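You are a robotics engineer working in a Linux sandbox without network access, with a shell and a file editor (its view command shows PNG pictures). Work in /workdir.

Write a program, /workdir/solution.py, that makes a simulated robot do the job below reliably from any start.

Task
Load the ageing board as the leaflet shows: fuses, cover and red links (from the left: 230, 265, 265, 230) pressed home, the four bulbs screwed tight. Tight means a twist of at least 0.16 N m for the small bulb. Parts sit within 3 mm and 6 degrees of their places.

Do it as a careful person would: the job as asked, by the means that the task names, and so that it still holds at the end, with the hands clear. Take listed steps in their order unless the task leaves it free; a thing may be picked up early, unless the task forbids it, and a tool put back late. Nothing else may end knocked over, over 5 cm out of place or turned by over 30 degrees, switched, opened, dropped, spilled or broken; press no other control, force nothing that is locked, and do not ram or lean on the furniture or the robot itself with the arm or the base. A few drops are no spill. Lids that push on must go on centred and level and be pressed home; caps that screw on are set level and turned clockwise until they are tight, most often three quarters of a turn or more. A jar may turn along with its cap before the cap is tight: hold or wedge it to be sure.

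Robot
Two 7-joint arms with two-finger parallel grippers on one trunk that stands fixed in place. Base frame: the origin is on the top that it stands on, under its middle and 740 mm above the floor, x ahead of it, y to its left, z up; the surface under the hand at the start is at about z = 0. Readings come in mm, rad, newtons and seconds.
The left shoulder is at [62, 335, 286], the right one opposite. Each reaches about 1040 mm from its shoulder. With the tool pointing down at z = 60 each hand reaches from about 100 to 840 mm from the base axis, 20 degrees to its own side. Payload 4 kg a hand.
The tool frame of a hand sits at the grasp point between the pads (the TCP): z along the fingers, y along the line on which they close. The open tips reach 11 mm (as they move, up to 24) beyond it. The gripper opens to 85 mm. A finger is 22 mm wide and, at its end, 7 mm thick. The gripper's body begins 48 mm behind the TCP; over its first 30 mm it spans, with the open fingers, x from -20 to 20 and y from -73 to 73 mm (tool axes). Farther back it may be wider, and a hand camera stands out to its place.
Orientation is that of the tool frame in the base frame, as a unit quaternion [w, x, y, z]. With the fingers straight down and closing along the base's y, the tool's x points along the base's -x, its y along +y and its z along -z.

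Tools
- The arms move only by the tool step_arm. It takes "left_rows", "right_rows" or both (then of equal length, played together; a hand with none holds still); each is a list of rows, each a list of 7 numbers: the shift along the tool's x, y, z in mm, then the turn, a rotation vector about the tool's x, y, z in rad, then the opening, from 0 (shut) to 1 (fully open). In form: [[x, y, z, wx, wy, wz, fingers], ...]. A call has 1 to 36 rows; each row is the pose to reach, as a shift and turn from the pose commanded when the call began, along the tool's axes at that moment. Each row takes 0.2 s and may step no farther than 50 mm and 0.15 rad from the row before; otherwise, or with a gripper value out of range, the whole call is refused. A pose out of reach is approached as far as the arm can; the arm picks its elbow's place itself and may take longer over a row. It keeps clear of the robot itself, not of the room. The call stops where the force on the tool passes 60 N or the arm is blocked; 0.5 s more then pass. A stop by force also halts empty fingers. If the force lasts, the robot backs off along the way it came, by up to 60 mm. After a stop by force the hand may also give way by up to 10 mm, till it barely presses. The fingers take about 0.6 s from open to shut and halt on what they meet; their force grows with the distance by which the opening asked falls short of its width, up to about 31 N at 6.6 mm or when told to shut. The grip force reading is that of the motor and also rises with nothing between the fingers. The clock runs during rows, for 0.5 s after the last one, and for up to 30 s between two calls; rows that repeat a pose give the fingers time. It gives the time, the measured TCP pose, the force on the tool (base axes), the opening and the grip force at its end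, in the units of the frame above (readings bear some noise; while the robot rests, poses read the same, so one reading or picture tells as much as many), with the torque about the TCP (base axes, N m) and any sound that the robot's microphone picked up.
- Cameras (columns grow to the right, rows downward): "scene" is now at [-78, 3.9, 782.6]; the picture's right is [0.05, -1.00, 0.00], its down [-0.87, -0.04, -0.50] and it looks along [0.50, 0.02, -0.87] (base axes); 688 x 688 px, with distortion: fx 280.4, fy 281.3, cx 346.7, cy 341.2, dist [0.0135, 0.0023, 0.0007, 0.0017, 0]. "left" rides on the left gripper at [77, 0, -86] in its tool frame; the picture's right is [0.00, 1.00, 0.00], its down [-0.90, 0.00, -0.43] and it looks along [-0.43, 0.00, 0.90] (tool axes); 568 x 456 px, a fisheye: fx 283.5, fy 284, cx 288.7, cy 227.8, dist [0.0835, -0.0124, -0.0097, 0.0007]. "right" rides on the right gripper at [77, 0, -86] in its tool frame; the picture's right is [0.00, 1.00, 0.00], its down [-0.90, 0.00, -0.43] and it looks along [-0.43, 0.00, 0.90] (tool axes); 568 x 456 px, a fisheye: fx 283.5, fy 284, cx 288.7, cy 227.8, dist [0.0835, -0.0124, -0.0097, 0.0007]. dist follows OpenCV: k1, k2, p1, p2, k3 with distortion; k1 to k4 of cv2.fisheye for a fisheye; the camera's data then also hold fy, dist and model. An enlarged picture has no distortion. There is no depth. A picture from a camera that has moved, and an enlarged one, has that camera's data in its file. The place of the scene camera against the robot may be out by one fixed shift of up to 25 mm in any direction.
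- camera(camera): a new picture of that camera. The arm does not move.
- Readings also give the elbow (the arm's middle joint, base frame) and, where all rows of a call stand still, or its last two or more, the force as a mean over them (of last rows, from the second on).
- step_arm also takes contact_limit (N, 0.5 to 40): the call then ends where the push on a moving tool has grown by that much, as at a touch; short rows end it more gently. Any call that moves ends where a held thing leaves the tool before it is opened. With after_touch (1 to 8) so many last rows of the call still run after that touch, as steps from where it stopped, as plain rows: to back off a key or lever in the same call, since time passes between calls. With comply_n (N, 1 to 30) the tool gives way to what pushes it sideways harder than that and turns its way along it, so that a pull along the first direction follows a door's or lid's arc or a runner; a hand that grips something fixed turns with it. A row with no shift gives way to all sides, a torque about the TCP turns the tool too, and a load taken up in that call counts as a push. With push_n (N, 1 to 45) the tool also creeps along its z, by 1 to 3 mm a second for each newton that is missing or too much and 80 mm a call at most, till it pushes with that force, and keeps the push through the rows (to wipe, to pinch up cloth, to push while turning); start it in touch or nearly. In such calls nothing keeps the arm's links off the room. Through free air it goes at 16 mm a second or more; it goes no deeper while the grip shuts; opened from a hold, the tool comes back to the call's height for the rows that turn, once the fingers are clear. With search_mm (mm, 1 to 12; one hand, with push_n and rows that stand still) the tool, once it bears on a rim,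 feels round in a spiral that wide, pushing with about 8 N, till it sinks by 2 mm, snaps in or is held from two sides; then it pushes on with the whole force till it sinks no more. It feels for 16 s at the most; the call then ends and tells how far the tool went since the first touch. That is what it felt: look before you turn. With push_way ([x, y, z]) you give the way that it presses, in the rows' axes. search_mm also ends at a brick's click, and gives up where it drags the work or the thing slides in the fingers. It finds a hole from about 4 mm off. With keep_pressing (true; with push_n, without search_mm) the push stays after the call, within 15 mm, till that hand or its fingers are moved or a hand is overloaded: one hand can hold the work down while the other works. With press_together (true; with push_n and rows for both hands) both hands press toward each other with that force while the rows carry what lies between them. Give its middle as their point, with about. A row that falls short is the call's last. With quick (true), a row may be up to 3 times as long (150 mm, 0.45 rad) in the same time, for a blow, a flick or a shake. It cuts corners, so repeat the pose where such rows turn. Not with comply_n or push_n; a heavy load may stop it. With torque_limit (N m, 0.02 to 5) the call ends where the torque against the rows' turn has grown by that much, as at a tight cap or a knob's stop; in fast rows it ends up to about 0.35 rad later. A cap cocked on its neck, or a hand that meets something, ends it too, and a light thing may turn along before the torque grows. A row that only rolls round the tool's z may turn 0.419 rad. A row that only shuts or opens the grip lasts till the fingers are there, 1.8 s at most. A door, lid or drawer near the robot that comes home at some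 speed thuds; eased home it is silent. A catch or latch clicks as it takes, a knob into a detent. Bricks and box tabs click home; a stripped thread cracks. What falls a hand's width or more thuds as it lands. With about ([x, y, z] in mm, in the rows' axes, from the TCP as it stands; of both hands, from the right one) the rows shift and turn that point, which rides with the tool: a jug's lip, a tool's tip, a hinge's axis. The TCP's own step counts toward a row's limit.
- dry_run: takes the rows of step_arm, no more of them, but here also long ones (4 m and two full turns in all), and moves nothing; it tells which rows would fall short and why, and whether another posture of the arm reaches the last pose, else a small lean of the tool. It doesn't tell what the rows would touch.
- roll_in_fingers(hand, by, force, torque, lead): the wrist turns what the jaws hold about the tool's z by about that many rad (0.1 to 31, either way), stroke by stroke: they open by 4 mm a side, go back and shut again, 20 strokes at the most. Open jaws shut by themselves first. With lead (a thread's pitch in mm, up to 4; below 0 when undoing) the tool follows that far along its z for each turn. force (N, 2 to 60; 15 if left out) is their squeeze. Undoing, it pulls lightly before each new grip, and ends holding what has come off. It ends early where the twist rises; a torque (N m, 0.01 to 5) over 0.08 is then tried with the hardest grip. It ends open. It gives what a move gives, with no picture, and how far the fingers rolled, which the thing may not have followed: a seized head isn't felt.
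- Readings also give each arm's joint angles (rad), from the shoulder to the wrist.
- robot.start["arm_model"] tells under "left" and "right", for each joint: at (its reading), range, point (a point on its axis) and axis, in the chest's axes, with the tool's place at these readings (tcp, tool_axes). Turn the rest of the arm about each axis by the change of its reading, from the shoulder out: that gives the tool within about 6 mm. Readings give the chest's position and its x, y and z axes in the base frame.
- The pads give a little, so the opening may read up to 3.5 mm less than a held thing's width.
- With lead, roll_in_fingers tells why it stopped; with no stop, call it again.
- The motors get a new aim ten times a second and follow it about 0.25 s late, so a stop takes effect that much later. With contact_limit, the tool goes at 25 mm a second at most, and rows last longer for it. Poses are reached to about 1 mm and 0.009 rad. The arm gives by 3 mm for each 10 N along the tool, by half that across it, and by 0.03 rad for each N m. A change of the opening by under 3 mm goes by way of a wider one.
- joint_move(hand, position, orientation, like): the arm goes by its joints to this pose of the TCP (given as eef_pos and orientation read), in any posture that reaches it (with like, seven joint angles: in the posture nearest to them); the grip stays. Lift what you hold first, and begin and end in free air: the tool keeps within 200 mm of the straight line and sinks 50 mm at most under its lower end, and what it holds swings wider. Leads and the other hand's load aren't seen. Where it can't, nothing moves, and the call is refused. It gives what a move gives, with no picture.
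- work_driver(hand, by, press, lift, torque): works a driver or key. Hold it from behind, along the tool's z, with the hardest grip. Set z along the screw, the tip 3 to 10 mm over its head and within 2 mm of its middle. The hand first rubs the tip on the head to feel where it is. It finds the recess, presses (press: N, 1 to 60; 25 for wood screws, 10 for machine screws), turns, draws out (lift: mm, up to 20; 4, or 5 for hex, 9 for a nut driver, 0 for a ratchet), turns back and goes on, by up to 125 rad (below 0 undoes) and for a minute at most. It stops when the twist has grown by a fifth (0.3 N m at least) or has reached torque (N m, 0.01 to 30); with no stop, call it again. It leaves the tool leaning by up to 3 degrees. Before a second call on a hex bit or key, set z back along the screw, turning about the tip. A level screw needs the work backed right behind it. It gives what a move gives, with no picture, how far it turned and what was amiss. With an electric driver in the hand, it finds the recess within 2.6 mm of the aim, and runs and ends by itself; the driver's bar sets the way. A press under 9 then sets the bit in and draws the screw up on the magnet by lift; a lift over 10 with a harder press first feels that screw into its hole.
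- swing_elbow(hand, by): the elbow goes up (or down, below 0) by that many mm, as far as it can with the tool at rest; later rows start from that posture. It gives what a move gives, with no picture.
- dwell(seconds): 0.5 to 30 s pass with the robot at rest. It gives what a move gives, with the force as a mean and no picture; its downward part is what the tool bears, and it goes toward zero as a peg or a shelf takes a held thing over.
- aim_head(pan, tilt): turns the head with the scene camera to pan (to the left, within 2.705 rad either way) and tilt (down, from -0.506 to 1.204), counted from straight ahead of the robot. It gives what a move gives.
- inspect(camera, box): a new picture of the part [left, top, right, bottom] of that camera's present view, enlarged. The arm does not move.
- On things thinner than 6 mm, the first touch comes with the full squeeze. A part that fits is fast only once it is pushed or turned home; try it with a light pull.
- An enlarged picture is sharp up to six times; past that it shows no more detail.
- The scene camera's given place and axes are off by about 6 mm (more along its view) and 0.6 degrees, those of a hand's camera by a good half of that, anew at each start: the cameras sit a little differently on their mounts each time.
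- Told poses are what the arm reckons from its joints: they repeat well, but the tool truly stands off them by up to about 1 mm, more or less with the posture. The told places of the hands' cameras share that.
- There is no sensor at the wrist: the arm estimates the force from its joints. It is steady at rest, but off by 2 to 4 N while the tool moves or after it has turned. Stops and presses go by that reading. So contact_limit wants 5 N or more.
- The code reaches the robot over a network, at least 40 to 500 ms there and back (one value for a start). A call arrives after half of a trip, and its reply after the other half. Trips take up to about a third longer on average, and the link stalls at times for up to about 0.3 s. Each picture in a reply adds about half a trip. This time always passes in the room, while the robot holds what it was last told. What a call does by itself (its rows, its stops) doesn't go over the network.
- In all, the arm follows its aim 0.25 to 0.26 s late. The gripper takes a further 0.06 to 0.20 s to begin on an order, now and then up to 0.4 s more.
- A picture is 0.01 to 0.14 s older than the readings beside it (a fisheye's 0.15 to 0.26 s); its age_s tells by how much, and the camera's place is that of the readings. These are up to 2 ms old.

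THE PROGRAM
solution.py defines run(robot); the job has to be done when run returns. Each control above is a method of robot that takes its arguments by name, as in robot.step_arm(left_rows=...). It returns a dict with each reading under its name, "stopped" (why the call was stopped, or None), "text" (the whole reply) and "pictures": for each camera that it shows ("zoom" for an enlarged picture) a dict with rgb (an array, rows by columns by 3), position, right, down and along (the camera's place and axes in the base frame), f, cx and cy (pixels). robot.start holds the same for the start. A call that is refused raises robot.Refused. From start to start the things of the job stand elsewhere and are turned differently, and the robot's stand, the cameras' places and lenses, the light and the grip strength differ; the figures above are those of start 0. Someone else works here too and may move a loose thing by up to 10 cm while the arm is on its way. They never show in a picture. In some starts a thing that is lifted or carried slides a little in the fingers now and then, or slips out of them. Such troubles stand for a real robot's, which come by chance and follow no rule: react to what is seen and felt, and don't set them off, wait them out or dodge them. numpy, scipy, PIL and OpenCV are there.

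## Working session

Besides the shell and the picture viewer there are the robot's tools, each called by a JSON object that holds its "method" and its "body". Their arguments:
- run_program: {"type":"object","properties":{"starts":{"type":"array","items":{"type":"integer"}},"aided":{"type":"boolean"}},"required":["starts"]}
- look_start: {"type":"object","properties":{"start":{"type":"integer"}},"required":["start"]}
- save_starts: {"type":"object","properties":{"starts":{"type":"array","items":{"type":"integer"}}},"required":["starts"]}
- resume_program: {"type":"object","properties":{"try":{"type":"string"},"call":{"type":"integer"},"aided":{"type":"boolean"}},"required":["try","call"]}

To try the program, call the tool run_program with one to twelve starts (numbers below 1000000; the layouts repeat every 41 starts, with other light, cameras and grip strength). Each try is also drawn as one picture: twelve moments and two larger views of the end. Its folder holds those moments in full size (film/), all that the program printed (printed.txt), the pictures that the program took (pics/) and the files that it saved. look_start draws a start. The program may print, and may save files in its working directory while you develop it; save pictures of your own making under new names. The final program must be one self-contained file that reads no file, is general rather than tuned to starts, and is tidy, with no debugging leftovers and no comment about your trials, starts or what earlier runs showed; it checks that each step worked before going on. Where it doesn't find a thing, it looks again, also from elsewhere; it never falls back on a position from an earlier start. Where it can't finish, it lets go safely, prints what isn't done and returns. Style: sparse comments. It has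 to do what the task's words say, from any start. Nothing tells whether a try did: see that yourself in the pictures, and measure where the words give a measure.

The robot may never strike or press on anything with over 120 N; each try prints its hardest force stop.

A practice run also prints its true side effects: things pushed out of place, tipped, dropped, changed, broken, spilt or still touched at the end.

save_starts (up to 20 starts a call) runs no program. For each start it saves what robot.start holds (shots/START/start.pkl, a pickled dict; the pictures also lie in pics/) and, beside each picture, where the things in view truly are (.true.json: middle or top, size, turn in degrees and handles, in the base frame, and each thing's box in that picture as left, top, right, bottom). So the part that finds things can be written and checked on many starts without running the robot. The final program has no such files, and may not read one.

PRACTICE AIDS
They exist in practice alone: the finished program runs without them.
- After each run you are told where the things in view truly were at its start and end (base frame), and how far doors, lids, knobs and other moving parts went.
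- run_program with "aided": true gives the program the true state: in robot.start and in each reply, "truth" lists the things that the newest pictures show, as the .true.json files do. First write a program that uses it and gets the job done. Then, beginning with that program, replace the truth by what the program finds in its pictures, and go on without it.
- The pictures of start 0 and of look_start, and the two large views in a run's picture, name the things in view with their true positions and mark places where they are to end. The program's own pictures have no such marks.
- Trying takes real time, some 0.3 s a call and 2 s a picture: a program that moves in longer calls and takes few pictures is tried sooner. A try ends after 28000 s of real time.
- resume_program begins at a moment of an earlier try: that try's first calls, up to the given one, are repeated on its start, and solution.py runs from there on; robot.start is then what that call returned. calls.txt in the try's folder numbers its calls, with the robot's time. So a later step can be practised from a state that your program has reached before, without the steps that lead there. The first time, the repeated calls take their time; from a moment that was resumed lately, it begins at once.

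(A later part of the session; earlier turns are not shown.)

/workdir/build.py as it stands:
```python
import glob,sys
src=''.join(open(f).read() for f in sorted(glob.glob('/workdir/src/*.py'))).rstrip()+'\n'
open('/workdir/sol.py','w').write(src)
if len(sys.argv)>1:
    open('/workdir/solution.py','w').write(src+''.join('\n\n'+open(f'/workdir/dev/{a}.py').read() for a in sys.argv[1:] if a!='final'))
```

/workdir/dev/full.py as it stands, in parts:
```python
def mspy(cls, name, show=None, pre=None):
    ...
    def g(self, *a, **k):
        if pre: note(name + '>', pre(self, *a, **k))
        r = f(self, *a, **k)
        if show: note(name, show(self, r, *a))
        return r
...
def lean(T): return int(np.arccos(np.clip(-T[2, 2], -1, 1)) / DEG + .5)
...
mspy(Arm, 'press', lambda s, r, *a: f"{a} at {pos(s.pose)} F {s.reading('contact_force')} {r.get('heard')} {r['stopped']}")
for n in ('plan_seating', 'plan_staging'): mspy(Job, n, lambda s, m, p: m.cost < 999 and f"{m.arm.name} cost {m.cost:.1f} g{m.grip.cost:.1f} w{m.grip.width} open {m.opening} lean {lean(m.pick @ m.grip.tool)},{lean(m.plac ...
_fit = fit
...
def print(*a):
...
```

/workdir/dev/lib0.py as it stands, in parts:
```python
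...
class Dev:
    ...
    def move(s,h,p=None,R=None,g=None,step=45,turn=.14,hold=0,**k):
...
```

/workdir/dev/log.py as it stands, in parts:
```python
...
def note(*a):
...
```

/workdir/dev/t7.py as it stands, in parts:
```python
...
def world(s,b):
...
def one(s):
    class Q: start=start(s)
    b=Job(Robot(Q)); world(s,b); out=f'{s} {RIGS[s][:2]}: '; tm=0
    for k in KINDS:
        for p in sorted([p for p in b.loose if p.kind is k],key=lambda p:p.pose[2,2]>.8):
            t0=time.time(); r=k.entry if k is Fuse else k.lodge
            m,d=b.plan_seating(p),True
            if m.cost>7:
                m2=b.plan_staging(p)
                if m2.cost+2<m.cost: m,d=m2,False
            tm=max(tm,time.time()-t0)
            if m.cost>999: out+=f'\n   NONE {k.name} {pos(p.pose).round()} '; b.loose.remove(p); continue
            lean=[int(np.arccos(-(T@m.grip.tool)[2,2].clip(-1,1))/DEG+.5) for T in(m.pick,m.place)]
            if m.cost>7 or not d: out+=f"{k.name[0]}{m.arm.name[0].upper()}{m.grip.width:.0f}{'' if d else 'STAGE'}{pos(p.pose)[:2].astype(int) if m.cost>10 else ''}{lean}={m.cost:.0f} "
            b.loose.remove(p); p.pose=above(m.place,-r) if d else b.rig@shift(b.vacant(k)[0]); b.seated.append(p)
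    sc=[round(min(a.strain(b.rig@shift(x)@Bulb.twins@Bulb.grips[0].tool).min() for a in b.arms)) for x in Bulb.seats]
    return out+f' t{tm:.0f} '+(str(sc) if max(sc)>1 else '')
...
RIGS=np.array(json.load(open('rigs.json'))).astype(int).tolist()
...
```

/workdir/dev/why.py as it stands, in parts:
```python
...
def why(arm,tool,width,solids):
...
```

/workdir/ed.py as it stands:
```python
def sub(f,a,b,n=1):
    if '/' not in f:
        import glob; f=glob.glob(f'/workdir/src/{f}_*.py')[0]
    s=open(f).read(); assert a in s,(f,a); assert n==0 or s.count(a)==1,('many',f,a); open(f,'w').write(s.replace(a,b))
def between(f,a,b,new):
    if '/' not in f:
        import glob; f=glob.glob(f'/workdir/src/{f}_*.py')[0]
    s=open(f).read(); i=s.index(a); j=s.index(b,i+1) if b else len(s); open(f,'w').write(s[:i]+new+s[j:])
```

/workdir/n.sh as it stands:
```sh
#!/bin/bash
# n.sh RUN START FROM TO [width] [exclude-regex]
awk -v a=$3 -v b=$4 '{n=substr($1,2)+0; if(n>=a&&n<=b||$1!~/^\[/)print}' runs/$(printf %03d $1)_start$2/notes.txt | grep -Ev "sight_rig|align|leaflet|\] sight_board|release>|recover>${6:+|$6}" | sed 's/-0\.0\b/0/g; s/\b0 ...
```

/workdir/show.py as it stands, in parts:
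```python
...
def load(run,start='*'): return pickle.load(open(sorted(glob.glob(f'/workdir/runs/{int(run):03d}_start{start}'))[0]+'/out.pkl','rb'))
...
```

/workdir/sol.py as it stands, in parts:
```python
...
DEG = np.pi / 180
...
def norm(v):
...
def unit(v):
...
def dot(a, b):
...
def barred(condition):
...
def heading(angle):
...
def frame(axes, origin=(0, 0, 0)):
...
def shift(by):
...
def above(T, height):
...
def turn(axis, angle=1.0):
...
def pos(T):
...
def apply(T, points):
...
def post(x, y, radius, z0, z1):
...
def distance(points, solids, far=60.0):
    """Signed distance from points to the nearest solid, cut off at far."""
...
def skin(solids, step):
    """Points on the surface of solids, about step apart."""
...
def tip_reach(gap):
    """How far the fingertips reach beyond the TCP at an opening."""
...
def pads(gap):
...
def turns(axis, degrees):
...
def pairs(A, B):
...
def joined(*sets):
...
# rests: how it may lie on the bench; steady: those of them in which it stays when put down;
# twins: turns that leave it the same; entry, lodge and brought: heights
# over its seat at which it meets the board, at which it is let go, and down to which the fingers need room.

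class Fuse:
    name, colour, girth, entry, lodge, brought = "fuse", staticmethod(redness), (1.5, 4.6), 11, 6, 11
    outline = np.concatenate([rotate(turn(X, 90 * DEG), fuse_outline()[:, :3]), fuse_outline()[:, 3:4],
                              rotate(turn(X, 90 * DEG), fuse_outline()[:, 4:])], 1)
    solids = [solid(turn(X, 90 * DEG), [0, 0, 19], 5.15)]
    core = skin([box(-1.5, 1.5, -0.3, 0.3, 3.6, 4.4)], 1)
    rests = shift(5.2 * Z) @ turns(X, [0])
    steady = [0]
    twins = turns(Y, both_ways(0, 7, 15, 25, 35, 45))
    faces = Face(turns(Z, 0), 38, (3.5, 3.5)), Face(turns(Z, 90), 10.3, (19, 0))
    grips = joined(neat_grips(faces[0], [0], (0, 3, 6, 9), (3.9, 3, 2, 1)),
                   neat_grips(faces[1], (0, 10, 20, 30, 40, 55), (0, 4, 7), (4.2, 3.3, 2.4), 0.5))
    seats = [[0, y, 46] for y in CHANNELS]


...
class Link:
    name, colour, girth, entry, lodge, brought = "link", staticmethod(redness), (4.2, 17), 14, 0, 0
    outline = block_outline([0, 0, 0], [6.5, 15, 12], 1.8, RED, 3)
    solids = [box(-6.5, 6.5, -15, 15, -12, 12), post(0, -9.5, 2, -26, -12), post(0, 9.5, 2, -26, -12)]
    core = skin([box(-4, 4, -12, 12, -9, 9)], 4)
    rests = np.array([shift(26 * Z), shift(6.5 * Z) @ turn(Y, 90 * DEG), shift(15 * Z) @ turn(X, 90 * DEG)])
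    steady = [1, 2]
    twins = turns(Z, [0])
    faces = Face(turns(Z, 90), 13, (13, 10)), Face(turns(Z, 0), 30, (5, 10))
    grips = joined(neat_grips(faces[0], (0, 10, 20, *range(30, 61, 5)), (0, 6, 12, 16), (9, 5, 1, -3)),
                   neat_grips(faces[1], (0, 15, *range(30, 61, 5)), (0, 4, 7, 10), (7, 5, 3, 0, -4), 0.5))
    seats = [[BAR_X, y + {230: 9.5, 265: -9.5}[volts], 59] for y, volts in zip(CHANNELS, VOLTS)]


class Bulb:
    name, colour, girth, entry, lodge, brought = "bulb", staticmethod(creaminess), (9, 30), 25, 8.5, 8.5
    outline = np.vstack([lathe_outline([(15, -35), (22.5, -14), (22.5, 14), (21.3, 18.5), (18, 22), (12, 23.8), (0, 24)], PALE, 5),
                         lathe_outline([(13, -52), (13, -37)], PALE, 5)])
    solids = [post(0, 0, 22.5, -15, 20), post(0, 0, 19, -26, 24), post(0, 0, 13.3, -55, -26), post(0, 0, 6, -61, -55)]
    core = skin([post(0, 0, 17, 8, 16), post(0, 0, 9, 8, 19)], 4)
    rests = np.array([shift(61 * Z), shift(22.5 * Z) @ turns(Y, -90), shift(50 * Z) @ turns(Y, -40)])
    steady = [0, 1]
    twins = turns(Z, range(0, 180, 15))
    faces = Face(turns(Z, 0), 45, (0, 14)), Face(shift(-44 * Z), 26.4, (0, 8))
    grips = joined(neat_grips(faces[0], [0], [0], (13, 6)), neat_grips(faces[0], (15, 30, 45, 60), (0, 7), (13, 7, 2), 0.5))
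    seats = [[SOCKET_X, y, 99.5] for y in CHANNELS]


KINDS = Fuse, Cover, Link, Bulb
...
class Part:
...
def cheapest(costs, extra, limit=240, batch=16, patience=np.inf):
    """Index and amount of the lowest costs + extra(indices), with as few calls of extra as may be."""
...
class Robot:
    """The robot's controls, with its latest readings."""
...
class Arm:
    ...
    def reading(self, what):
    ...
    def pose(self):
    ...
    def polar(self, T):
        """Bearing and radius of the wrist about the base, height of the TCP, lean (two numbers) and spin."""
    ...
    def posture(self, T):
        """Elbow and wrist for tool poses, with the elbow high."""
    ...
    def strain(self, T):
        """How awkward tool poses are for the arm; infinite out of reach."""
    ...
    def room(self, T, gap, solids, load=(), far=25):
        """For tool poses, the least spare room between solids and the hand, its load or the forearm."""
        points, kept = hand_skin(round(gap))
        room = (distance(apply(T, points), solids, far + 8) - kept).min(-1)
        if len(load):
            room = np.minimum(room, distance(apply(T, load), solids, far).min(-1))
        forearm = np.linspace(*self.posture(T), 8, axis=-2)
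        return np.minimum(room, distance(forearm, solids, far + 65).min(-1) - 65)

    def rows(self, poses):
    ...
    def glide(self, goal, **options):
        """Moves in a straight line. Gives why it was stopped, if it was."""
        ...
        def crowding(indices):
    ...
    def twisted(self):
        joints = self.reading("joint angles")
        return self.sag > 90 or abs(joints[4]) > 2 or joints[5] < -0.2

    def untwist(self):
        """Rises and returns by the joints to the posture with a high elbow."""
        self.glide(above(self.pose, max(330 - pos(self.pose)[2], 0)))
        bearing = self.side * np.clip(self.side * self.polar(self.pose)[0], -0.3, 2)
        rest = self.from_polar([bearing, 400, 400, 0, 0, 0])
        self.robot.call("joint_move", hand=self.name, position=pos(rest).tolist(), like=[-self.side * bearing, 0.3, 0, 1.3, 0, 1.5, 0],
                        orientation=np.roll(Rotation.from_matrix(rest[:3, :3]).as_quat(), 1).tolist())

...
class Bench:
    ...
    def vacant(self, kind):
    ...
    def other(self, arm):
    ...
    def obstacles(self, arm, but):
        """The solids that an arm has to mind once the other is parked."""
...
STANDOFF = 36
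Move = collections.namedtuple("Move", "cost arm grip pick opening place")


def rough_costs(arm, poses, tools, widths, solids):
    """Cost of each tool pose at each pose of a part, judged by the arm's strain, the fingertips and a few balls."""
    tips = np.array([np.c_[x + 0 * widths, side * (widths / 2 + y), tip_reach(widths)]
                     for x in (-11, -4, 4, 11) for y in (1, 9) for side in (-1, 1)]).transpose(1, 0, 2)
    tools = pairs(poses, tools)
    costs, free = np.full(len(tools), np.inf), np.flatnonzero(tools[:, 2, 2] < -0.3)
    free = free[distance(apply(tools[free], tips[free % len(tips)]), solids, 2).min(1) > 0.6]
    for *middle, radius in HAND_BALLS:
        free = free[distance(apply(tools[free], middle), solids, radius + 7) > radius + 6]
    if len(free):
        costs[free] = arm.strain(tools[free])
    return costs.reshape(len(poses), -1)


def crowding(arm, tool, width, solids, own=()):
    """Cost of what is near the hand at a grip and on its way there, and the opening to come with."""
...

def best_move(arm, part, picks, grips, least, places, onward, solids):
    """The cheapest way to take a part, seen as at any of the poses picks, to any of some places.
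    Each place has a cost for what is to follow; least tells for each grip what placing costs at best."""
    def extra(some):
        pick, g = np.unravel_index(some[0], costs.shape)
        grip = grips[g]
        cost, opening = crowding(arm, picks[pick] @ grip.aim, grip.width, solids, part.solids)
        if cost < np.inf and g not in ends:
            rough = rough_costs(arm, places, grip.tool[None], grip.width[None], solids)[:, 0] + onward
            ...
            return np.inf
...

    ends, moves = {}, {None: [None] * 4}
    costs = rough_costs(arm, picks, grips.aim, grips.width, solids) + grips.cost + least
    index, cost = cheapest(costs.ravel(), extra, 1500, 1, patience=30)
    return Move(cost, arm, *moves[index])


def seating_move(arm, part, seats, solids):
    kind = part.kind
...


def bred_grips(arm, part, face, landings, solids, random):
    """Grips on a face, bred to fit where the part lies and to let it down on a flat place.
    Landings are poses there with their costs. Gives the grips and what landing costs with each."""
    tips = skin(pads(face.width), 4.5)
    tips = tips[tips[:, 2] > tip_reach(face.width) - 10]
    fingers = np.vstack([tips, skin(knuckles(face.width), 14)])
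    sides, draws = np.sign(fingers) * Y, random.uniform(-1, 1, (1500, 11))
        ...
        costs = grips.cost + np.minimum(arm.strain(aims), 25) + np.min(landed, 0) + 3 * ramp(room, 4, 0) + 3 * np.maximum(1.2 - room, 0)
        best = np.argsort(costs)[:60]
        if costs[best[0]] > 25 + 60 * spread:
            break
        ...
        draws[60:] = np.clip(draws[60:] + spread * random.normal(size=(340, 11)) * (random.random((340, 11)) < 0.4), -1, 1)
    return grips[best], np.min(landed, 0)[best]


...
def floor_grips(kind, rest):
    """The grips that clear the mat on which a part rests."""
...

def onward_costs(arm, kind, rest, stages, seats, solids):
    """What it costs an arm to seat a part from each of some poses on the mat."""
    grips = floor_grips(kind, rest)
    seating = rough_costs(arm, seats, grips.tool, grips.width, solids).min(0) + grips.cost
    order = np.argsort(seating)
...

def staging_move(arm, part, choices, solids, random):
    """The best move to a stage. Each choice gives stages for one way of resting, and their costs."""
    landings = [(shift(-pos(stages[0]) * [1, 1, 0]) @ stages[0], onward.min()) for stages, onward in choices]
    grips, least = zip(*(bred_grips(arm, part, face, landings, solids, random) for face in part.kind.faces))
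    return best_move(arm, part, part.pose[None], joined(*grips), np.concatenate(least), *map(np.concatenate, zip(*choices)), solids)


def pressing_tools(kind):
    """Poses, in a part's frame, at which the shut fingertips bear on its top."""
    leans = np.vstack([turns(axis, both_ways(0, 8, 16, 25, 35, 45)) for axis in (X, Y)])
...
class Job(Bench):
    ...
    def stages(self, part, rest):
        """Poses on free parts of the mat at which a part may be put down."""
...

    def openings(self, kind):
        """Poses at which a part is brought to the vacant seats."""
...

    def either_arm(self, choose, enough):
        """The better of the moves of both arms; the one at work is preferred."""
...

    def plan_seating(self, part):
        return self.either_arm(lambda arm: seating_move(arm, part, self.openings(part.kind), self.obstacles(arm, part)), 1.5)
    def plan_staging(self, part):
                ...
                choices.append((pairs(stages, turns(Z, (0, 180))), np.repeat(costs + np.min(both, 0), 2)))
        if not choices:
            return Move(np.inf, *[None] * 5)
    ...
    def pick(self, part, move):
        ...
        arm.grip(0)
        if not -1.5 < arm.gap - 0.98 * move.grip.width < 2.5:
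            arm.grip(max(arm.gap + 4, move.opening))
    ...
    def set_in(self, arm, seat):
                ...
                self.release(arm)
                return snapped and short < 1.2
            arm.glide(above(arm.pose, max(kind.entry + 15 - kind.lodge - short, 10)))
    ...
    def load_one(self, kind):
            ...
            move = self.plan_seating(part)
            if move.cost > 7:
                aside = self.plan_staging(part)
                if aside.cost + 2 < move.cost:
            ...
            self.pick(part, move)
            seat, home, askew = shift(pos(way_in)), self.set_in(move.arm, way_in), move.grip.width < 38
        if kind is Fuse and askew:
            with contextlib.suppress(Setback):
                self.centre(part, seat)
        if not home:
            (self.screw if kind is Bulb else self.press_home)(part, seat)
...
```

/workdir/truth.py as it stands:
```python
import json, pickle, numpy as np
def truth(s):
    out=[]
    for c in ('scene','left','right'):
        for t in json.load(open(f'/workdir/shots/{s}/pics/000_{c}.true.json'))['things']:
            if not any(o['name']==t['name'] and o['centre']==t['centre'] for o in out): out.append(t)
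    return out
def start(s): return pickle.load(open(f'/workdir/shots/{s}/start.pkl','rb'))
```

```bash
cd /workdir && cat > e_tmp.py <<'EOF'
from ed import *
sub('f','return self.sag > 90 or abs(joints[4]) > 2 or joints[5] < -0.2','return self.sag > 90 or joints[1] < -0.05 or max(abs(joints[2]), abs(joints[4])) > 2 or joints[5] < -0.2')
sub('f','''        self.glide(above(self.pose, max(330 - pos(self.pose)[2], 0)))
''','''        with contextlib.suppress(Setback):
            self.glide(above(self.pose, max(370 - pos(self.pose)[2], 0)))
''')
sub('f','''        bearing = self.side * np.clip(self.side * self.polar(self.pose)[0], -0.3, 2)''','''        bearing = self.side * float(np.clip(self.side * self.polar(self.pose)[0], -0.3, 2))''')
sub('f','''        forearm = np.linspace(*self.posture(T), 8, axis=-2)
        return np.minimum(room, distance(forearm, solids, far + 65).min(-1) - 65)
''','''        return np.minimum(room, self.elbow_room(T, solids, far))

    def elbow_room(self, T, solids, far):
        return distance(np.linspace(*self.posture(T), 8, axis=-2), solids, far + 65).min(-1) - 65
''')
sub('h','''    if len(free):
        costs[free] = arm.strain(tools[free])
''','''    if len(free):
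        costs[free] = arm.strain(tools[free])
    free = np.flatnonzero(costs < np.inf)
    costs[free] += barred(arm.elbow_room(tools[free], solids, 9) < 8)
''')
between('h','''    grips = floor_grips(kind, rest)
''','def staging_move','''    def seating(some):
        costs = rough_costs(arm, seats, some.tool, some.width, solids) + some.cost
        tools, widths = pairs(seats, some.tool), np.tile(some.width, len(seats))
        index, cost = cheapest(costs.ravel(), lambda k: crowding(arm, tools[k[0]], widths[k[0]], solids)[0], 12, 1, patience=2)
        return some[[(index or 0) % len(some)]], cost

    grips, onward = floor_grips(kind, rest), np.full(len(stages), 20.0)
    slants = np.unique(grips.tool[:, :3, :3].round(2) + 0, axis=0, return_inverse=True)[1].ravel()
    for grip, cost in (seating(grips[slants == slant]) for slant in set(slants)):
        if cost < np.inf:
            onward = np.minimum(onward, cost + rough_costs(arm, stages, grip.tool, grip.width, solids)[:, 0])
    return onward


''')
sub('h','''        best = np.argsort(costs)[:60]
''','''        costs += 4 * np.maximum(-0.5 - distance(apply(grips.tool, whole_pads), part.kind.solids, 1).min(1), 0)
        best = np.argsort(costs)[:60]
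''')
sub('h','''    tips = skin(pads(face.width), 4.5)
    tips = tips[tips[:, 2] > tip_reach(face.width) - 10]
''','''    whole_pads = skin(pads(face.width), 4.5)
    tips = whole_pads[whole_pads[:, 2] > tip_reach(face.width) - 10]
''')
sub('e','''    solids = [post(0, 0, 22.5, -15, 20), post(0, 0, 19, -26, 24), post(0, 0, 13.3, -55, -26), post(0, 0, 6, -61, -55)]''',
'''    solids = [post(0, 0, *size) for size in ((22.5, -15, 20), (19, -26, 24), (16, -34, -26), (13.3, -55, -34), (6, -61, -55))]''')
sub('i','arm.gap - 0.98 * move.grip.width < 2.5:','arm.gap - 0.98 * move.grip.width < 2.2 + 0.04 * move.grip.width:')
sub('i','return snapped and short < 1.2','return snapped and short < 1.2 and tool[2, 2] < -0.93')
sub('dev/full.py',"lean(m.pick @ m.grip.tool)","lean(m.pick @ m.grip.aim)")
sub('dev/t7.py',"lean=[int(np.arccos(-(T@m.grip.tool)[2,2].clip(-1,1))/DEG+.5) for T in(m.pick,m.place)]","lean=[int(np.arccos(-T[2,2].clip(-1,1))/DEG+.5) for T in(m.pick@m.grip.aim,m.place@m.grip.tool)]")
sub('dev/t7.py',"            b.loose.remove(p); p.pose=above","""            if not d:
                p.pose=m.place; m3=b.plan_seating(p); out+=f'>{m3.cost:.0f} '
                if m3.cost<99: m,d=m3,True
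            b.loose.remove(p); p.pose=above""")
sub('n.sh','''if(n>=a&&n<=b||$1!~/^\\[/)print''','''if(n>=a&&n<=b&&$1~/^\\[/)print''')
EOF
python3 e_tmp.py; python3 build.py log full; cat > dev/t15.py <<'EOF'
from t7 import *
class Q: start=start(0)
for r in sorted({tuple(r) for r in RIGS}):
    b=Job(Robot(Q)); b.rig=shift(r); b.leaflet=b.rig@shift([260,0,0]); o=str(r[:2])
    for k in (Fuse,Cover,Link):
        b.seated+=[Part(k,b.rig@shift(s)) for s in k.seats]; o+=' |'
        for p in b.seated[-len(k.seats):]:
            P=p.pose@pressing_tools(k); c=[cheapest(a.strain(P),lambda s:crowding(a,P[s[0]],0,b.obstacles(a,None)[:0]+[q for q in b.obstacles(a,None) if not any((q==w).all() for w in p.solids)])[0],batch=1) for a in b.arms]
            i,c=min(c,key=lambda c:c[1]); o+=f' {c:.0f}/{np.arccos(-P[i or 0][2,2].clip(-1,1))/DEG:.0f}'
    print(o)
EOF
cd dev; python3 t15.py; time python3 t7.py | grep -v ":  t"
```

```text
(245, -80) | 1/0 1/0 1/0 1/0 | 1/0 | 1/0 1/0 1/0 1/0
(245, -30) | 1/0 1/0 1/0 1/0 | 1/0 | 1/0 1/0 1/0 1/0
(245, 20) | 1/0 1/0 1/0 1/0 | 1/0 | 1/0 1/0 1/0 1/0
(245, 220) | 2/16 1/0 1/0 1/0 | 1/0 | 2/35 1/8 1/0 1/8
(245, 520) | 1/0 1/0 1/16 2/25 | 1/8 | 1/0 1/8 2/25 2/35
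(295, -80) | 1/0 1/0 1/0 1/0 | 1/0 | 1/0 1/0 1/0 1/0
(295, -30) | 1/0 1/0 1/0 1/0 | 1/0 | 1/0 1/0 1/0 1/0
(295, 20) | 1/0 1/0 1/0 1/0 | 1/0 | 1/0 1/0 1/0 1/0
(295, 70) | 1/0 1/0 1/0 1/0 | 1/0 | 1/0 1/0 1/0 1/0
(295, 170) | 1/8 1/0 1/0 1/0 | 1/0 | 1/8 1/0 1/0 1/0
(295, 370) | 1/8 1/16 1/16 1/0 | 1/16 | 1/16 2/25 2/16 1/0
(295, 470) | 1/0 1/0 1/8 1/16 | 1/8 | 1/0 1/16 2/25 2/25
(295, 570) | 1/0 1/0 1/0 1/8 | 1/0 | 1/0 1/0 1/8 1/16
1 [295, 70]: fR38STAGE[7, 0]=3 >0  t5 
3 [295, -30]: lL30STAGE[ 414 -115][10, 1]=14 >6 bR45STAGE[27, 8]=8 >4  t8 
5 [295, -30]: fR10STAGE[7, 7]=5 >0  t7 
6 [245, 520]: fR38STAGE[3, 4]=3 >0 lL13[20, 20]=8  t8 [0, 0, 0, 2]
7 [245, 220]: fR10STAGE[2, 2]=6 >1 lL13[45, 45]=7  t8 [2, 0, 0, 0]
9 [295, -80]: fR38STAGE[1, 8]=5 >0  t10 
11 [295, 70]: bL45STAGE[32, 29]=8 >3  t9 
12 [245, -80]: fR38STAGE[11, 11]=5 >0 lL30STAGE[ 358 -238][1, 0]=13 >6 bR45STAGE[200 114][28, 1]=10 >3  t11 
13 [245, 20]: lR30STAGE[  18 -227][47, 43]=15 >6  t7 
14 [295, 570]: fL10STAGE[20, 20]=4 >0 lL30STAGE[202 203][24, 24]=11 >7 bL45STAGE[28, 6]=9 >3  t8 
15 [295, 170]: fR38STAGE[5, 2]=3 >0 bL45STAGE[21, 5]=7 >3  t7 
16 [295, 170]: lL30STAGE[ 291 -163][1, 0]=11 >7  t4 
17 [295, 70]: bR26STAGE[15, 2]=6 >3  t6 
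19 [295, 70]: fR38STAGE[2, 0]=5 >0 lR30STAGE[ 285 -137][8, 8]=23 >inf  t8 
20 [245, -30]: lR30STAGE[ 253 -300][20, 20]=13 >inf  t9 
22 [295, -30]: lL30STAGE[0, 0]=10 >6  t10 
24 [245, 220]: lL30STAGE[ 233 -151][0, 0]=12 >9  t5 [2, 0, 0, 0]
25 [295, -30]: fR10STAGE[7, 1]=5 >0 fL10STAGE[ 482 -409][37, 37]=10 >1 lL30STAGE[ 359 -274][10, 10]=12 >6 lL30STAGE[1, 1]=9 >6 bR45STAGE[16, 8]=10 >4  t13 
26 [245, -80]: lR30STAGE[ 345 -336][39, 39]=16 >6 bL26STAGE[10, 3]=8 >3  t12 
27 [295, -80]: fR38STAGE[0, 0]=4 >0  t4 
28 [295, 70]: fR10STAGE[4, 4]=3 >0 bL26STAGE[15, 0]=5 >3  t10 
29 [295, -30]: lL30STAGE[ 172 -369][21, 19]=25 >inf  t6 
30 [295, -30]: bR45STAGE[255 163][29, 65]=11 >1  t14 
31 [295, -30]: lR30STAGE[ 308 -226][7, 0]=23 >inf  t10 
32 [295, -30]: lR30STAGE[ 246 -233][16, 16]=12 >6  t11 
33 [295, 470]: fR38STAGE[8, 7]=6 >0 bL26STAGE[1, 10]=7 >4  t10 
34 [245, -80]: lL13STAGE[  22 -237][46, 44]=17 >5  t8 
35 [295, 370]: bL26STAGE[17, 5]=6 >3  t8 
36 [295, 470]: lL30STAGE[4, 4]=9 >inf  t7 
37 [295, 370]: bL26STAGE[11, 2]=5 >3  t7 
38 [295, 370]: bL45STAGE[31, 59]=7 >0  t10 
39 [295, 170]: fR38STAGE[5, 2]=3 >0  t5 Traceback (most recent call last):
  File "/workdir/e_tmp.py", line 57, in <module>
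    sub('n.sh','''if(n>=a&&n<=b||$1!~/^\\[/)print''','''if(n>=a&&n<=b&&$1~/^\\[/)print''')
    ~~~^^^^^^^^^^^^^^^^^^^^^^^^^^^^^^^^^^^^^^^^^^^^^^^^^^^^^^^^^^^^^^^^^^^^^^^^^^^^^^^^^^^
  File "/workdir/ed.py", line 3, in sub
    import glob; f=glob.glob(f'/workdir/src/{f}_*.py')[0]
                   ~~~~~~~~~~~~~~~~~~~~~~~~~~~~~~~~~~~^^^
IndexError: list index out of range

real	5m2.366s
user	9m53.016s
sys	0m3.289s
```

```bash
cd /workdir && sed -i 's/||\$1!~/\&\&$1~/' n.sh && cat > dev/t14.py <<'EOF'
from why import *
for a in sys.argv[1:]:
    s,x,y=map(int,a.split(','))
    class Q: start=start(s)
    b=Job(Robot(Q)); world(s,b); p=min(b.loose,key=lambda p:norm(pos(p.pose)[:2]-[x,y])); k=p.kind
    b.loose=[q for q in b.loose if KINDS.index(q.kind)>=KINDS.index(k)]
    b.seated=[Part(k,b.rig@shift(s)) for k in (Fuse,Cover) for s in k.seats]
    print(a, RIGS[s], k.name, pos(p.pose), pos(b.leaflet))
    for rest in (1,):
        st=b.stages(p,rest); grips=floor_grips(k,rest)
        for arm in b.arms:
            solids=b.obstacles(arm,p); seats=b.openings(k)
            rough=rough_costs(arm,seats,grips.tool,grips.width,solids)+grips.cost
            rs=rough_costs(arm,st,grips.tool,grips.width,solids)
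            slants = np.unique(grips.tool[:, :3, :3].round(2) + 0, axis=0, return_inverse=True)[1].ravel()
            o=''
            for sl in set(slants):
                m=slants==sl; G=grips[m][0]; T=k.rests[rest]@G.tool
                o+=f" [{np.arccos(-T[2,2])/DEG:.0f}{'up' if T[2,0]>0 else 'dn'} seat {rough[:,m].min():.1f} st {rs[:,m].min():.1f}]"
            print('  ',arm.name,o, onward_costs(arm,k,rest,st,seats,solids).min().round(1))
    m=b.plan_staging(p); p.pose=m.place; print('  staged',m.cost,pos(p.pose),b.plan_seating(p).cost)
    for arm in b.arms:
        solids=b.obstacles(arm,p); seats=b.openings(Link); grips=Link.grips
        r1=rough_costs(arm,seats,grips.tool,grips.width,solids); r0=rough_costs(arm,p.pose[None],grips.tool,grips.width,solids)[0]
        tot=r1.min(0)+r0+grips.cost
        for g in np.argsort(tot)[:1]:
            if tot[g]>99: break
            G=grips[g]; print('  ',arm.name,G.width,tot[g].round(1))
            for T in p.pose, seats[r1[:,g].argmin()]: print('      ',round(crowding(arm,T@G.tool,G.width,solids,p.solids)[0],1),why(arm,T@G.tool,G.width,solids))
EOF
cd dev; python3 t14.py 19,285,-137 31,308,-226 20,253,-300 36,222,98
```

```text
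19,285,-137 [295, 70, 0] link [ 285.78 -137.89    9.  ] [549.  71.   0.]
   left  [60up seat 2.8 st inf] [55up seat 3.0 st 3.8] [50up seat inf st 2.5] [45up seat inf st 1.6] [40up seat inf st 1.3] [35up seat inf st 1.1] [30up seat inf st 1.1] [30dn seat inf st 0.8] [35dn seat inf st 0.9] [40dn seat inf st 1.0] [45dn seat inf st 1.2] 20.0
   right  [60up seat 2.8 st inf] [55up seat 3.0 st 5.3] [50up seat inf st 3.7] [45up seat inf st 2.4] [40up seat inf st 1.3] [35up seat inf st 1.4] [30up seat inf st 0.8] [30dn seat inf st 0.8] [35dn seat inf st 0.9] [40dn seat inf st 1.0] [45dn seat inf st 1.2] 8.4
  staged 22.703055607132164 [ 505.  -260.     6.5] inf
31,308,-226 [295, -30, 0] link [ 308.71 -226.94   11.  ] [596. -56.   0.]
   left  [60up seat 2.8 st inf] [55up seat 3.0 st inf] [50up seat inf st inf] [45up seat inf st inf] [40up seat inf st 2.6] [35up seat inf st 0.9] [30up seat inf st 1.1] [30dn seat inf st 0.8] [35dn seat inf st 0.9] [40dn seat inf st 1.0] [45dn seat inf st 1.2] 20.0
   right  [60up seat 2.8 st inf] [55up seat 3.0 st 3.2] [50up seat inf st 2.6] [45up seat inf st 1.8] [40up seat inf st 1.3] [35up seat inf st 0.9] [30up seat inf st 0.8] [30dn seat inf st 0.8] [35dn seat inf st 0.9] [40dn seat inf st 1.0] [45dn seat inf st 1.2] 6.3
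  staged 23.4541464565066 [445.    0.    6.5] inf
20,253,-300 [245, -30, 0] link [ 253.13 -300.19   13.  ] [463.  77.   0.]
   left  [60up seat 2.8 st 5.5] [55up seat 3.0 st 4.3] [50up seat inf st 2.6] [45up seat inf st 1.7] [40up seat inf st 1.3] [35up seat inf st 0.9] [30up seat inf st 0.8] [30dn seat inf st 1.0] [35dn seat inf st 1.8] [40dn seat inf st 2.0] [45dn seat inf st 2.1] 7.3
   right  [60up seat 2.8 st inf] [55up seat 3.0 st inf] [50up seat inf st inf] [45up seat inf st inf] [40up seat inf st inf] [35up seat inf st 3.0] [30up seat 8.0 st 2.4] [30dn seat inf st 0.8] [35dn seat inf st 0.9] [40dn seat inf st 1.0] [45dn seat inf st 1.2] 20.0
  staged 12.97558957046941 [ 455.  -240.     6.5] inf
   left 30.0 7.1
       inf hand 1 pt [-11. -22.  23.] solid 7 at [ 285. -785.  -25.] | fore 24 solid 124 | strain [3.  3.4 3.4 3.4 3.3 3.2] dir [ 0.77 -0.   -0.64] x [ 0.64 -0.    0.77]
       0.0 hand 3 pt [ 97.   0. -68.] solid 23 at [ 307. -150.   46.] | fore 55 solid 0 | strain [1. 1. 1. 1. 1. 1.] dir [-0.64  0.   -0.77] x [ 0.77 -0.   -0.64]
36,222,98 [295, 470, 0] link [222.34  98.11  15.  ] [600. 490.   0.]
   left  [60up seat 2.8 st 5.7] [55up seat 3.0 st 5.0] [50up seat 7.1 st 3.8] [45up seat 7.0 st 2.4] [40up seat 6.8 st 1.2] [35up seat 6.3 st 1.0] [30up seat 4.7 st 0.8] [30dn seat inf st 0.8] [35dn seat inf st 0.9] [40dn seat inf st 1.0] [45dn seat inf st 1.2] 5.5
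   right  [60up seat inf st 4.7] [55up seat inf st 3.6] [50up seat inf st 2.8] [45up seat inf st 2.1] [40up seat inf st 1.5] [35up seat inf st 1.1] [30up seat inf st 0.8] [30dn seat inf st 0.8] [35dn seat inf st 0.9] [40dn seat inf st 1.1] [45dn seat inf st 1.2] 20.0
  staged 9.34194222739221 [505.  200.    6.5] inf
   left 30.0 7.0
       inf hand -3 pt [-20. -48. -95.] solid 86 at [579. 490. 132.] | fore 55 solid 0 | strain [2.2 2.3 2.3 2.3 2.3 2.3] dir [-0.   -0.5  -0.87] x [-0.   -0.87  0.5 ]
       0.0 hand 2 pt [ 11. -22.  23.] solid 10 at [237. 470.  40.] | fore 55 solid 0 | strain [3.  3.2 3.2 2.7 2.2 1.7] dir [ 0.87  0.   -0.5 ] x [-0.5   0.   -0.87]
```

```bash
cd /workdir && cat > e_tmp.py <<'EOF'
from ed import *
sub('h','''            onward = np.minimum(onward, cost + rough_costs(arm, stages, grip.tool, grip.width, solids)[:, 0])
''','''            costs = cost + rough_costs(arm, stages, grip.tool, grip.width, solids)[:, 0]
            for k in np.argsort(costs)[:min(25, (costs < 20).sum())]:
                tools = shift(pos(stages[k])) @ turns(Z, (-4, 4)) @ frame(stages[k, :3, :3]) @ grip.tool[0]
                onward[k] = min(onward[k], costs[k] + max(crowding(arm, tool, grip.width[0], solids)[0] for tool in tools))
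''')
sub('h','''    return grips[best], np.min(landed, 0)[best]
''','''    turned = grips[best]
    turned.tool, turned.aim = turned.tool @ turn(Z, np.pi), turned.aim @ turn(Z, np.pi)
    return joined(grips[best], turned[:12]), np.min(landed, 0)[np.r_[best, best[:12]]]
''')
sub('h','''    index, cost = cheapest(costs.ravel(), extra, 1500, 1, patience=30)''','''    index, cost = cheapest(costs.ravel(), extra, 1500, 1, patience=30 + 120 * onward.any())''')
sub('dev/t7.py',"""                if m3.cost<99: m,d=m3,True
""","""                if m3.cost>99:
                    m4=b.plan_staging(p); p.pose=m4.place; m3=b.plan_seating(p); out+=f'>>{m4.cost:.0f},{m3.cost:.0f} '
                if m3.cost<99: m,d=m3,True
""")
EOF
python3 e_tmp.py; python3 build.py log full; cd dev; time python3 t7.py 19 20 29 31 36 26 3 24 14 16
```

```text
19 [295, 70]: fR38STAGE[2, 0]=5 >0 lR30STAGE[ 285 -137][8, 8]=23 >inf >>23,inf  t25 
20 [245, -30]: lL30STAGE[ 253 -300][6, 6]=14 >7  t11 
29 [295, -30]: lL30STAGE[ 172 -369][21, 19]=25 >inf >>22,inf  t7 
31 [295, -30]: lR30STAGE[ 308 -226][7, 0]=23 >inf >>9,6  t11 
36 [295, 470]: lL30STAGE[4, 4]=9 >6  t11 
26 [245, -80]: lR30STAGE[ 345 -336][39, 39]=16 >6 bL26STAGE[10, 3]=8 >3  t29 
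3 [295, -30]: lL30STAGE[ 414 -115][10, 1]=14 >6 bR45STAGE[28, 9]=8 >4  t29 
24 [245, 220]: lL30STAGE[ 233 -151][0, 0]=12 >9  t12 [2, 0, 0, 0]
14 [295, 570]: fL10STAGE[20, 20]=4 >0 lL30STAGE[202 203][24, 24]=12 >6 bL45STAGE[29, 8]=9 >3  t23 
16 [295, 170]: lR30STAGE[ 291 -163][4, 3]=22 >inf >>22,inf  t11 
real	2m48.206s
user	5m17.490s
sys	0m1.720s
```

```bash
cd /workdir && cat > e_tmp.py <<'EOF'
from ed import *
between('h','def seating_move','def bred_grips','''def seating_move(arm, part, goals, solids):
    grips = part.kind.grips
    least = (rough_costs(arm, goals.poses, grips.tool, grips.width, solids) + goals.onward[:, None]).min(0)
    return best_move(arm, part, part.pose @ part.kind.twins, grips, least, goals, solids, 30)


''')
sub('h','''Move = collections.namedtuple("Move", "cost arm grip pick opening place")
''','''Move = collections.namedtuple("Move", "cost arm grip pick opening place")
# Poses to which a part may be brought, each with the cost of what is then still to be done.
Goals = collections.namedtuple("Goals", "poses onward")
''')
sub('h','''def best_move(arm, part, picks, grips, least, places, onward, solids):
    """The cheapest way to take a part, seen as at any of the poses picks, to any of some places.
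    Each place has a cost for what is to follow; least tells for each grip what placing costs at best."""''',
'''def best_move(arm, part, picks, grips, least, goals, solids, patience):
    """The cheapest way to take a part, seen as at any of the poses picks, to any of the goals.
    For each grip, least tells what placing costs at best."""''')
sub('h','''    ends, moves = {}, {None: [None] * 4}
''','''    (places, onward), ends, moves = goals, {}, {None: [None] * 4}
''')
sub('h','patience=30 + 120 * onward.any())','patience)')
sub('h','def onward_costs(arm, kind, rest, stages, seats, solids):','def onward_costs(arm, kind, rest, stages, goals, solids):')
sub('h','''        costs = rough_costs(arm, seats, some.tool, some.width, solids) + some.cost
        tools, widths = pairs(seats, some.tool), np.tile(some.width, len(seats))''','''        costs = rough_costs(arm, goals.poses, some.tool, some.width, solids) + goals.onward[:, None] + some.cost
        tools, widths = pairs(goals.poses, some.tool), np.tile(some.width, len(goals.poses))''')
between('h','def staging_move','def pressing_tools','''def staging_move(arm, part, choices, solids, random):
    """The best move to a stage. Each choice gives the goals for one way of resting."""
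    landings = [(shift(-pos(stages[0]) * [1, 1, 0]) @ stages[0], onward.min()) for stages, onward in choices]
    grips, least = zip(*(bred_grips(arm, part, face, landings, solids, random) for face in part.kind.faces))
    goals = Goals(*map(np.concatenate, zip(*choices)))
    return best_move(arm, part, part.pose[None], joined(*grips), np.concatenate(least), goals, solids, 150)


''')
between('i','    def openings','    def either_arm','''    def openings(self, part, holders=()):
        """The goals at the vacant seats, and at those of some holders that are free."""
        kind, ways = part.kind, pairs(turns(Z, (0, 180)), part.kind.twins)
        places, costs = self.vacant(kind), [0] * len(self.vacant(kind))
        for holder in holders:
            if distance(apply(self.rig, holder), [s for other in self.loose for s in other.solids]) > 20:
                places.append(holder)
                costs.append(2 + self.plan_seating(part, pose=self.rig @ shift(holder)).cost)
        return Goals(pairs(above(self.rig @ shift(places), kind.brought), ways), np.repeat(costs, len(ways)))

''')
between('i','    def plan_seating','        if not choices','''    def plan_seating(self, part, holders=(), pose=None):
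        goals, seen = self.openings(part, holders), part if pose is None else Part(part.kind, pose)
        return self.either_arm(lambda arm: seating_move(arm, seen, goals, self.obstacles(arm, part)), 1.5)

    def plan_staging(self, part):
        kind, goals, choices = part.kind, self.openings(part, part.kind.holders), []
        for rest in kind.steady:
            stages = self.stages(part, rest)
            if len(stages):
                way = norm(pos(stages) - pos(part.pose))
                costs = np.min([onward_costs(arm, kind, rest, stages, goals, self.obstacles(arm, part)) for arm in self.arms], 0)
                costs += way / 400 + 3 * (way < 60) + 0.5 * self.random.random(len(way))
                best = np.argsort(costs)[:120]
                choices.append(Goals(pairs(stages[best], turns(Z, (0, 180))), np.repeat(costs[best], 2)))
''')
sub('i','''            if move.cost > 7:
''','''            if move.cost > 5 and kind.holders:
                move = self.plan_seating(part, kind.holders)
            if move.cost > 7:
''')
sub('i','''move.grip.width < 38
''','''move.grip.width < 38
            if any(norm(pos(seat) - holder) < 1 for holder in kind.holders):
                return
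''')
sub('e','''    steady = [0]
    twins = turns(Y''','''    steady, holders = [0], []
    twins = turns(Y''')
sub('e','''    steady = [0]
''','''    steady, holders = [0], []
''')
sub('e','    steady = [1, 2]\n','    steady, holders = [1, 2], [[x, y, 33] for x in (-70, -20) for y in (-312, -248)]\n')
sub('e','    steady = [0, 1]\n','    steady, holders = [0, 1], []\n')
sub('e','''# twins: turns that leave it the same; entry, lodge and brought: heights
# over''','''# holders: where it can be parked upright; twins: turns that leave it the same; entry, lodge and brought: heights
# over''')
between('dev/t7.py','def one','    sc=[round','''def step(b,p):
    k=p.kind; m=b.plan_seating(p)
    if m.cost>5 and k.holders: m=b.plan_seating(p,k.holders)
    if m.cost>7:
        m2=b.plan_staging(p)
        if m2.cost+2<m.cost: return m2,'S'
    return m,'N' if m.cost>999 else 'H' if k is Link and pos(m.place)[2]<40 else 'D'
def one(s):
    class Q: start=start(s)
    b=Job(Robot(Q)); world(s,b); out=f'{s} {RIGS[s][:2]}: '; tm=0
    for k in KINDS:
        for p in sorted([p for p in b.loose if p.kind is k],key=lambda p:p.pose[2,2]>.8):
            o=f'{k.name[0]}{pos(p.pose)[:2].astype(int).tolist()}'; d='N'
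            for n in range(4 if os.environ.get('K',k.name[0])==k.name[0] else 0):
                t0=time.time(); m,d=step(b,p); tm=max(tm,time.time()-t0)
                if d=='N': o+=' NONE'; break
                lean=[int(np.arccos(-T[2,2].clip(-1,1))/DEG+.5) for T in(m.pick@m.grip.aim,m.place@m.grip.tool)]
                o+=f" {d}{m.arm.name[0]}{m.grip.width:.0f}:{lean[0]}/{lean[1]}={m.cost:.0f}"; p.pose=m.place
                if d=='D': break
            if '=' in o and (n or m.cost>7) or 'NONE' in o: out+=o+'; '
            b.loose.remove(p); p.pose=above(m.place,-k.brought) if d=='D' else b.rig@shift(b.vacant(k)[0]); b.seated.append(p)
''')
sub('dev/full.py',"lambda s, m, p: m.cost < 999 and f","lambda s, m, p, *a: m.cost < 999 and f")
sub('dev/full.py',"        if show: note(","        if show and 'pose' not in k: note(")
EOF
python3 e_tmp.py; python3 build.py log full; cd dev; time K=l python3 t7.py 19 20 29 31 36 26 3 24 14 16 12 13 22 25 32 34 6 7
```

```text
19 [295, 70]: l[285, -137] Sl30:2/2=13 Dr30:50/40=8;  t14 
20 [245, -30]: l[253, -300] Sl30:6/6=14 Dl30:50/40=7;  t14 
29 [295, -30]: l[172, -369] Sl30:21/19=25 Sr30:0/0=22 Sr30:1/1=22 Sr30:0/0=22;  t11 
31 [295, -30]: l[308, -226] Sl30:0/0=12 Hr30:45/45=8 Dl13:0/0=0;  t12 
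36 [295, 470]: l[222, 98] Sl30:4/4=9 Dl30:30/60=6;  t13 
26 [245, -80]: l[345, -336] Sr30:39/39=16 Dr30:55/35=6;  t11 
3 [295, -30]: l[414, -115] Sl30:10/1=14 Dr30:55/35=6;  t15 
24 [245, 220]: l[233, -151] Sl30:0/0=12 Dr30:45/45=9; l[363, 156] Hr30:0/0=5 Dl30:35/35=2;  t13 [2, 0, 0, 0]
14 [295, 570]: l[202, 203] Sl30:24/24=12 Dl30:30/60=6;  t17 
16 [295, 170]: l[291, -163] Sl30:1/1=11 Hr30:40/50=8 Dr13:0/0=0;  t11 
12 [245, -80]: l[358, -238] Sl30:0/0=12 Dr30:55/35=6;  t16 
13 [245, 20]: l[18, -227] Sr30:47/43=15 Dr30:55/35=6;  t12 
22 [295, -30]: l[172, -27] Sl30:0/0=10 Dr30:55/35=6;  t12 
25 [295, -30]: l[359, -274] Sl30:10/10=12 Dr30:55/35=6; l[423, -131] Sl30:3/3=10 Dr30:55/35=6;  t13 
32 [295, -30]: l[246, -233] Sr30:16/16=12 Dl30:55/35=6;  t14 
34 [245, -80]: l[22, -237] Sr30:49/41=18 Dr30:30/60=9;  t14 
6 [245, 520]: l[473, 333] Hl13:20/20=7 Dr13:10/10=3;  t2 [0, 0, 0, 2]
7 [245, 220]: l[135, 76] Hr13:20/20=8 Dl30:35/35=4;  t23 [2, 0, 0, 0]
real	3m10.533s
user	6m5.754s
sys	0m2.136s
```

```bash
cd /workdir && cat > dev/t14.py <<'EOF'
from why import *
for a in sys.argv[1:]:
    s,x,y=map(int,a.split(','))
    class Q: start=start(s)
    b=Job(Robot(Q)); world(s,b); p=min(b.loose,key=lambda p:norm(pos(p.pose)[:2]-[x,y])); k=p.kind
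    b.loose=[q for q in b.loose if KINDS.index(q.kind)>=KINDS.index(k)]
    b.seated=[Part(k,b.rig@shift(s)) for k in (Fuse,Cover) for s in k.seats]
    print(a, RIGS[s], k.name, pos(p.pose), pos(b.leaflet))
    goals=b.openings(p,k.holders); seats=goals.poses; print(goals.onward)
    for rest in (1,):
        st=b.stages(p,rest); grips=floor_grips(k,rest)
        for arm in b.arms:
            solids=b.obstacles(arm,p)
            rough=rough_costs(arm,seats,grips.tool,grips.width,solids)+grips.cost
            rs=rough_costs(arm,st,grips.tool,grips.width,solids)
            slants = np.unique(grips.tool[:, :3, :3].round(2) + 0, axis=0, return_inverse=True)[1].ravel()
            o=''
            for sl in set(slants):
                m=slants==sl; G=grips[m][grips[m].cost.argmin()]; T=k.rests[rest]@G.tool
                o+=f" [{np.arccos(-T[2,2])/DEG:.0f}{'up' if T[2,0]>0 else 'dn'} seat {rough[:,m].min():.1f} st {rs[:,m].min():.1f}]"
                if abs(T[2,0]-.766)<.01 and arm.side<0:
                    for S in seats:
                        if (S@G.tool)[0,2]<0: print(why(arm,S@G.tool,G.width,solids)[:110])
            print('  ',arm.name,o, onward_costs(arm,k,rest,st,goals,solids).min().round(1))
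EOF
cd dev; python3 t14.py 29,172,-369
```

```text
29,172,-369 [295, -30, 0] link [ 172.88 -369.     15.  ] [612. -38.   0.]
[0.   0.   0.   0.   0.   0.   0.   0.   2.87 2.87 2.27 2.27 3.5  3.5  3.29 3.29]
   left  [60up seat 2.8 st inf] [55up seat 3.0 st inf] [50up seat inf st 3.4] [45up seat inf st 2.2] [40up seat inf st 1.3] [35up seat inf st 0.9] [30up seat inf st 0.9] [30dn seat inf st 0.8] [35dn seat inf st 0.9] [40dn seat inf st 1.0] [45dn seat inf st 1.2] 20.0
hand -3 pt [ 97.   0. -68.] solid 17 at [357.  90.  46.] | fore 55 solid 0 | strain [1. 1. 1. 1. 1. 1.] dir [-
hand -3 pt [ 97. -18. -68.] solid 19 at [357.  10.  46.] | fore 55 solid 0 | strain [1. 1. 1. 1. 1. 1.] dir [-
hand -3 pt [ 97. -18. -68.] solid 21 at [357. -70.  46.] | fore 55 solid 0 | strain [1. 1. 1. 1. 1. 1.] dir [-
hand -3 pt [ 97.   0. -68.] solid 23 at [ 357. -150.   46.] | fore 55 solid 0 | strain [1. 1. 1. 1. 1. 1.] dir
hand 4 pt [ 11. -22.  23.] solid 49 at [ 225. -310.   14.] | fore 55 solid 0 | strain [1. 1. 1. 1. 1. 1.] dir 
hand 4 pt [ 11. -15.  23.] solid 49 at [ 225. -310.   14.] | fore 55 solid 0 | strain [1. 1. 1. 1. 1. 1.] dir 
hand 4 pt [ 11. -22.  23.] solid 50 at [ 275. -310.   14.] | fore 55 solid 0 | strain [1. 1. 1. 1. 1. 1.] dir 
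hand 4 pt [ 11. -15.  23.] solid 50 at [ 275. -310.   14.] | fore 55 solid 0 | strain [1. 1. 1. 1. 1. 1.] dir 
   right  [60up seat 2.8 st inf] [55up seat 3.0 st inf] [50up seat 3.0 st inf] [45up seat 3.3 st inf] [40up seat 3.6 st 2.0] [35up seat inf st 1.3] [30up seat inf st 0.8] [30dn seat inf st 0.8] [35dn seat inf st 0.9] [40dn seat inf st 1.0] [45dn seat inf st 1.2] 20.0
```

```bash
cd /workdir/dev && cat > t16.py <<'EOF'
from t7 import *
import pickle,glob
class Q: start=start(0)
b=Job(Robot(Q)); rows=[]
for f in sorted(glob.glob('../runs/'+sys.argv[1]+'*/out.pkl')):
    L=pickle.load(open(f,'rb'))
    for n,c in enumerate(L['calls']):
        for a in b.arms:
            if a.name+'_rows' in c['args'] and n>4:
                b.robot.readings.update(c['r']); T=a.pose; q=a.reading('joint angles')
                e,w=a.posture(T); be=a.polar(T)[0]; fore=unit(w-e); ac=np.cross(Z,heading(be)); h=np.cross(fore,T[:3,2]); back=dot(h,ac); h=h+.35*ac
                roll=np.arctan2(dot(h,T[:3,0]),-dot(h,T[:3,1]))
                rows.append((f[8:19],n,a.name[0],round(abs(roll),2),round(abs(a.polar(T)[5]),2),round(back,2),round(abs(q[6]),2),round(q[4],1),round(q[5],1),round(a.sag),round(np.arccos(-T[2,2].clip(-1,1))/DEG)))
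seen=set()
for r in sorted(rows,key=lambda r:-max(r[3],r[6])):
    key=(r[0],r[1]//12)
    if key not in seen and len(seen)<22: print(*r)
    seen.add(key)
EOF
echo "run call arm roll spin back q7 q5 q6 sag lean"; python3 t16.py '01[345]'
```

```text
run call arm roll spin back q7 q5 q6 sag lean
013_start6/ 265 l 0.8 0.8 0.57 3.07 -2.3 -0.9 67 0
013_start6/ 229 l 1.03 1.03 0.58 3.06 -2.0 -1.2 155 0
013_start6/ 249 l 0.87 0.87 0.74 3.06 -2.2 -1.3 119 0
013_start6/ 252 l 1.33 1.33 0.75 3.06 -1.9 -2.0 358 0
013_start6/ 276 l 0.72 0.72 0.72 3.06 -2.0 -1.2 123 0
013_start6/ 299 l 1.32 1.39 0.79 3.06 -2.1 -2.1 345 12
013_start6/ 325 l 1.04 1.03 0.75 3.06 -2.1 -1.5 193 0
013_start6/ 344 l 0.85 0.85 0.86 3.06 -1.9 -1.7 213 0
013_start6/ 375 l 0.62 0.62 0.74 3.06 -2.5 -1.0 51 0
013_start6/ 569 l 1.04 1.04 0.75 3.06 -2.1 -1.5 195 0
013_start6/ 620 l 1.03 1.03 0.75 3.06 -2.1 -1.5 192 0
013_start6/ 655 l 0.85 0.85 0.85 3.06 -1.9 -1.7 203 0
013_start6/ 688 l 0.84 0.84 0.85 3.06 -1.9 -1.7 204 0
013_start6/ 783 l 1.04 1.04 0.75 3.06 -2.1 -1.5 196 0
013_start6/ 818 l 0.85 0.85 0.86 3.06 -1.9 -1.7 216 0
013_start6/ 833 l 0.63 0.63 0.75 3.06 -2.5 -1.0 52 0
013_start6/ 868 l 0.85 0.85 0.86 3.06 -1.9 -1.7 214 0
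013_start6/ 883 l 0.62 0.63 0.74 3.06 -2.5 -1.0 53 0
013_start6/ 902 l 0.56 0.56 0.76 3.06 -2.5 -1.0 47 0
013_start6/ 917 l 0.84 0.84 0.86 3.06 -1.9 -1.7 211 0
013_start6/ 1013 l 0.62 0.62 0.74 3.06 -2.5 -1.0 52 1
013_start6/ 1030 l 1.03 1.03 0.75 3.06 -2.1 -1.5 193 0
```

```bash
cd /workdir/dev; python3 t16.py '01[45]' | head -14
```

```text
015_start13 368 r 3.0 2.99 0.71 2.36 -0.5 0.9 33 1
014_start6/ 376 l 2.98 2.98 0.71 2.37 0.6 0.9 35 0
014_start12 571 r 2.92 2.91 0.67 2.0 -0.7 1.0 65 0
015_start36 336 l 2.82 2.82 0.71 2.23 0.6 0.9 32 0
015_start36 362 l 2.64 2.63 0.69 2.02 0.5 0.9 32 1
014_start6/ 424 l 2.55 2.55 0.64 1.72 0.7 0.9 52 1
014_start36 348 l 2.27 1.3 0.06 2.47 -1.4 0.9 2 60
014_start36 347 l 2.26 1.3 0.07 2.46 -1.4 0.9 3 60
014_start36 295 r 2.35 2.75 -0.02 1.86 0.9 -0.0 3 23
014_start12 521 r 2.34 2.35 0.75 1.96 -0.4 0.9 12 1
015_start36 391 l 2.29 2.29 0.66 1.64 0.6 0.9 33 1
014_start36 387 r 2.28 2.7 0.01 1.21 1.5 0.2 0 23
014_start36 422 l 2.28 2.1 0.66 2.24 -0.8 1.7 -1 58
015_start25 83 l 2.28 1.72 0.47 2.05 -0.4 0.7 28 41
```

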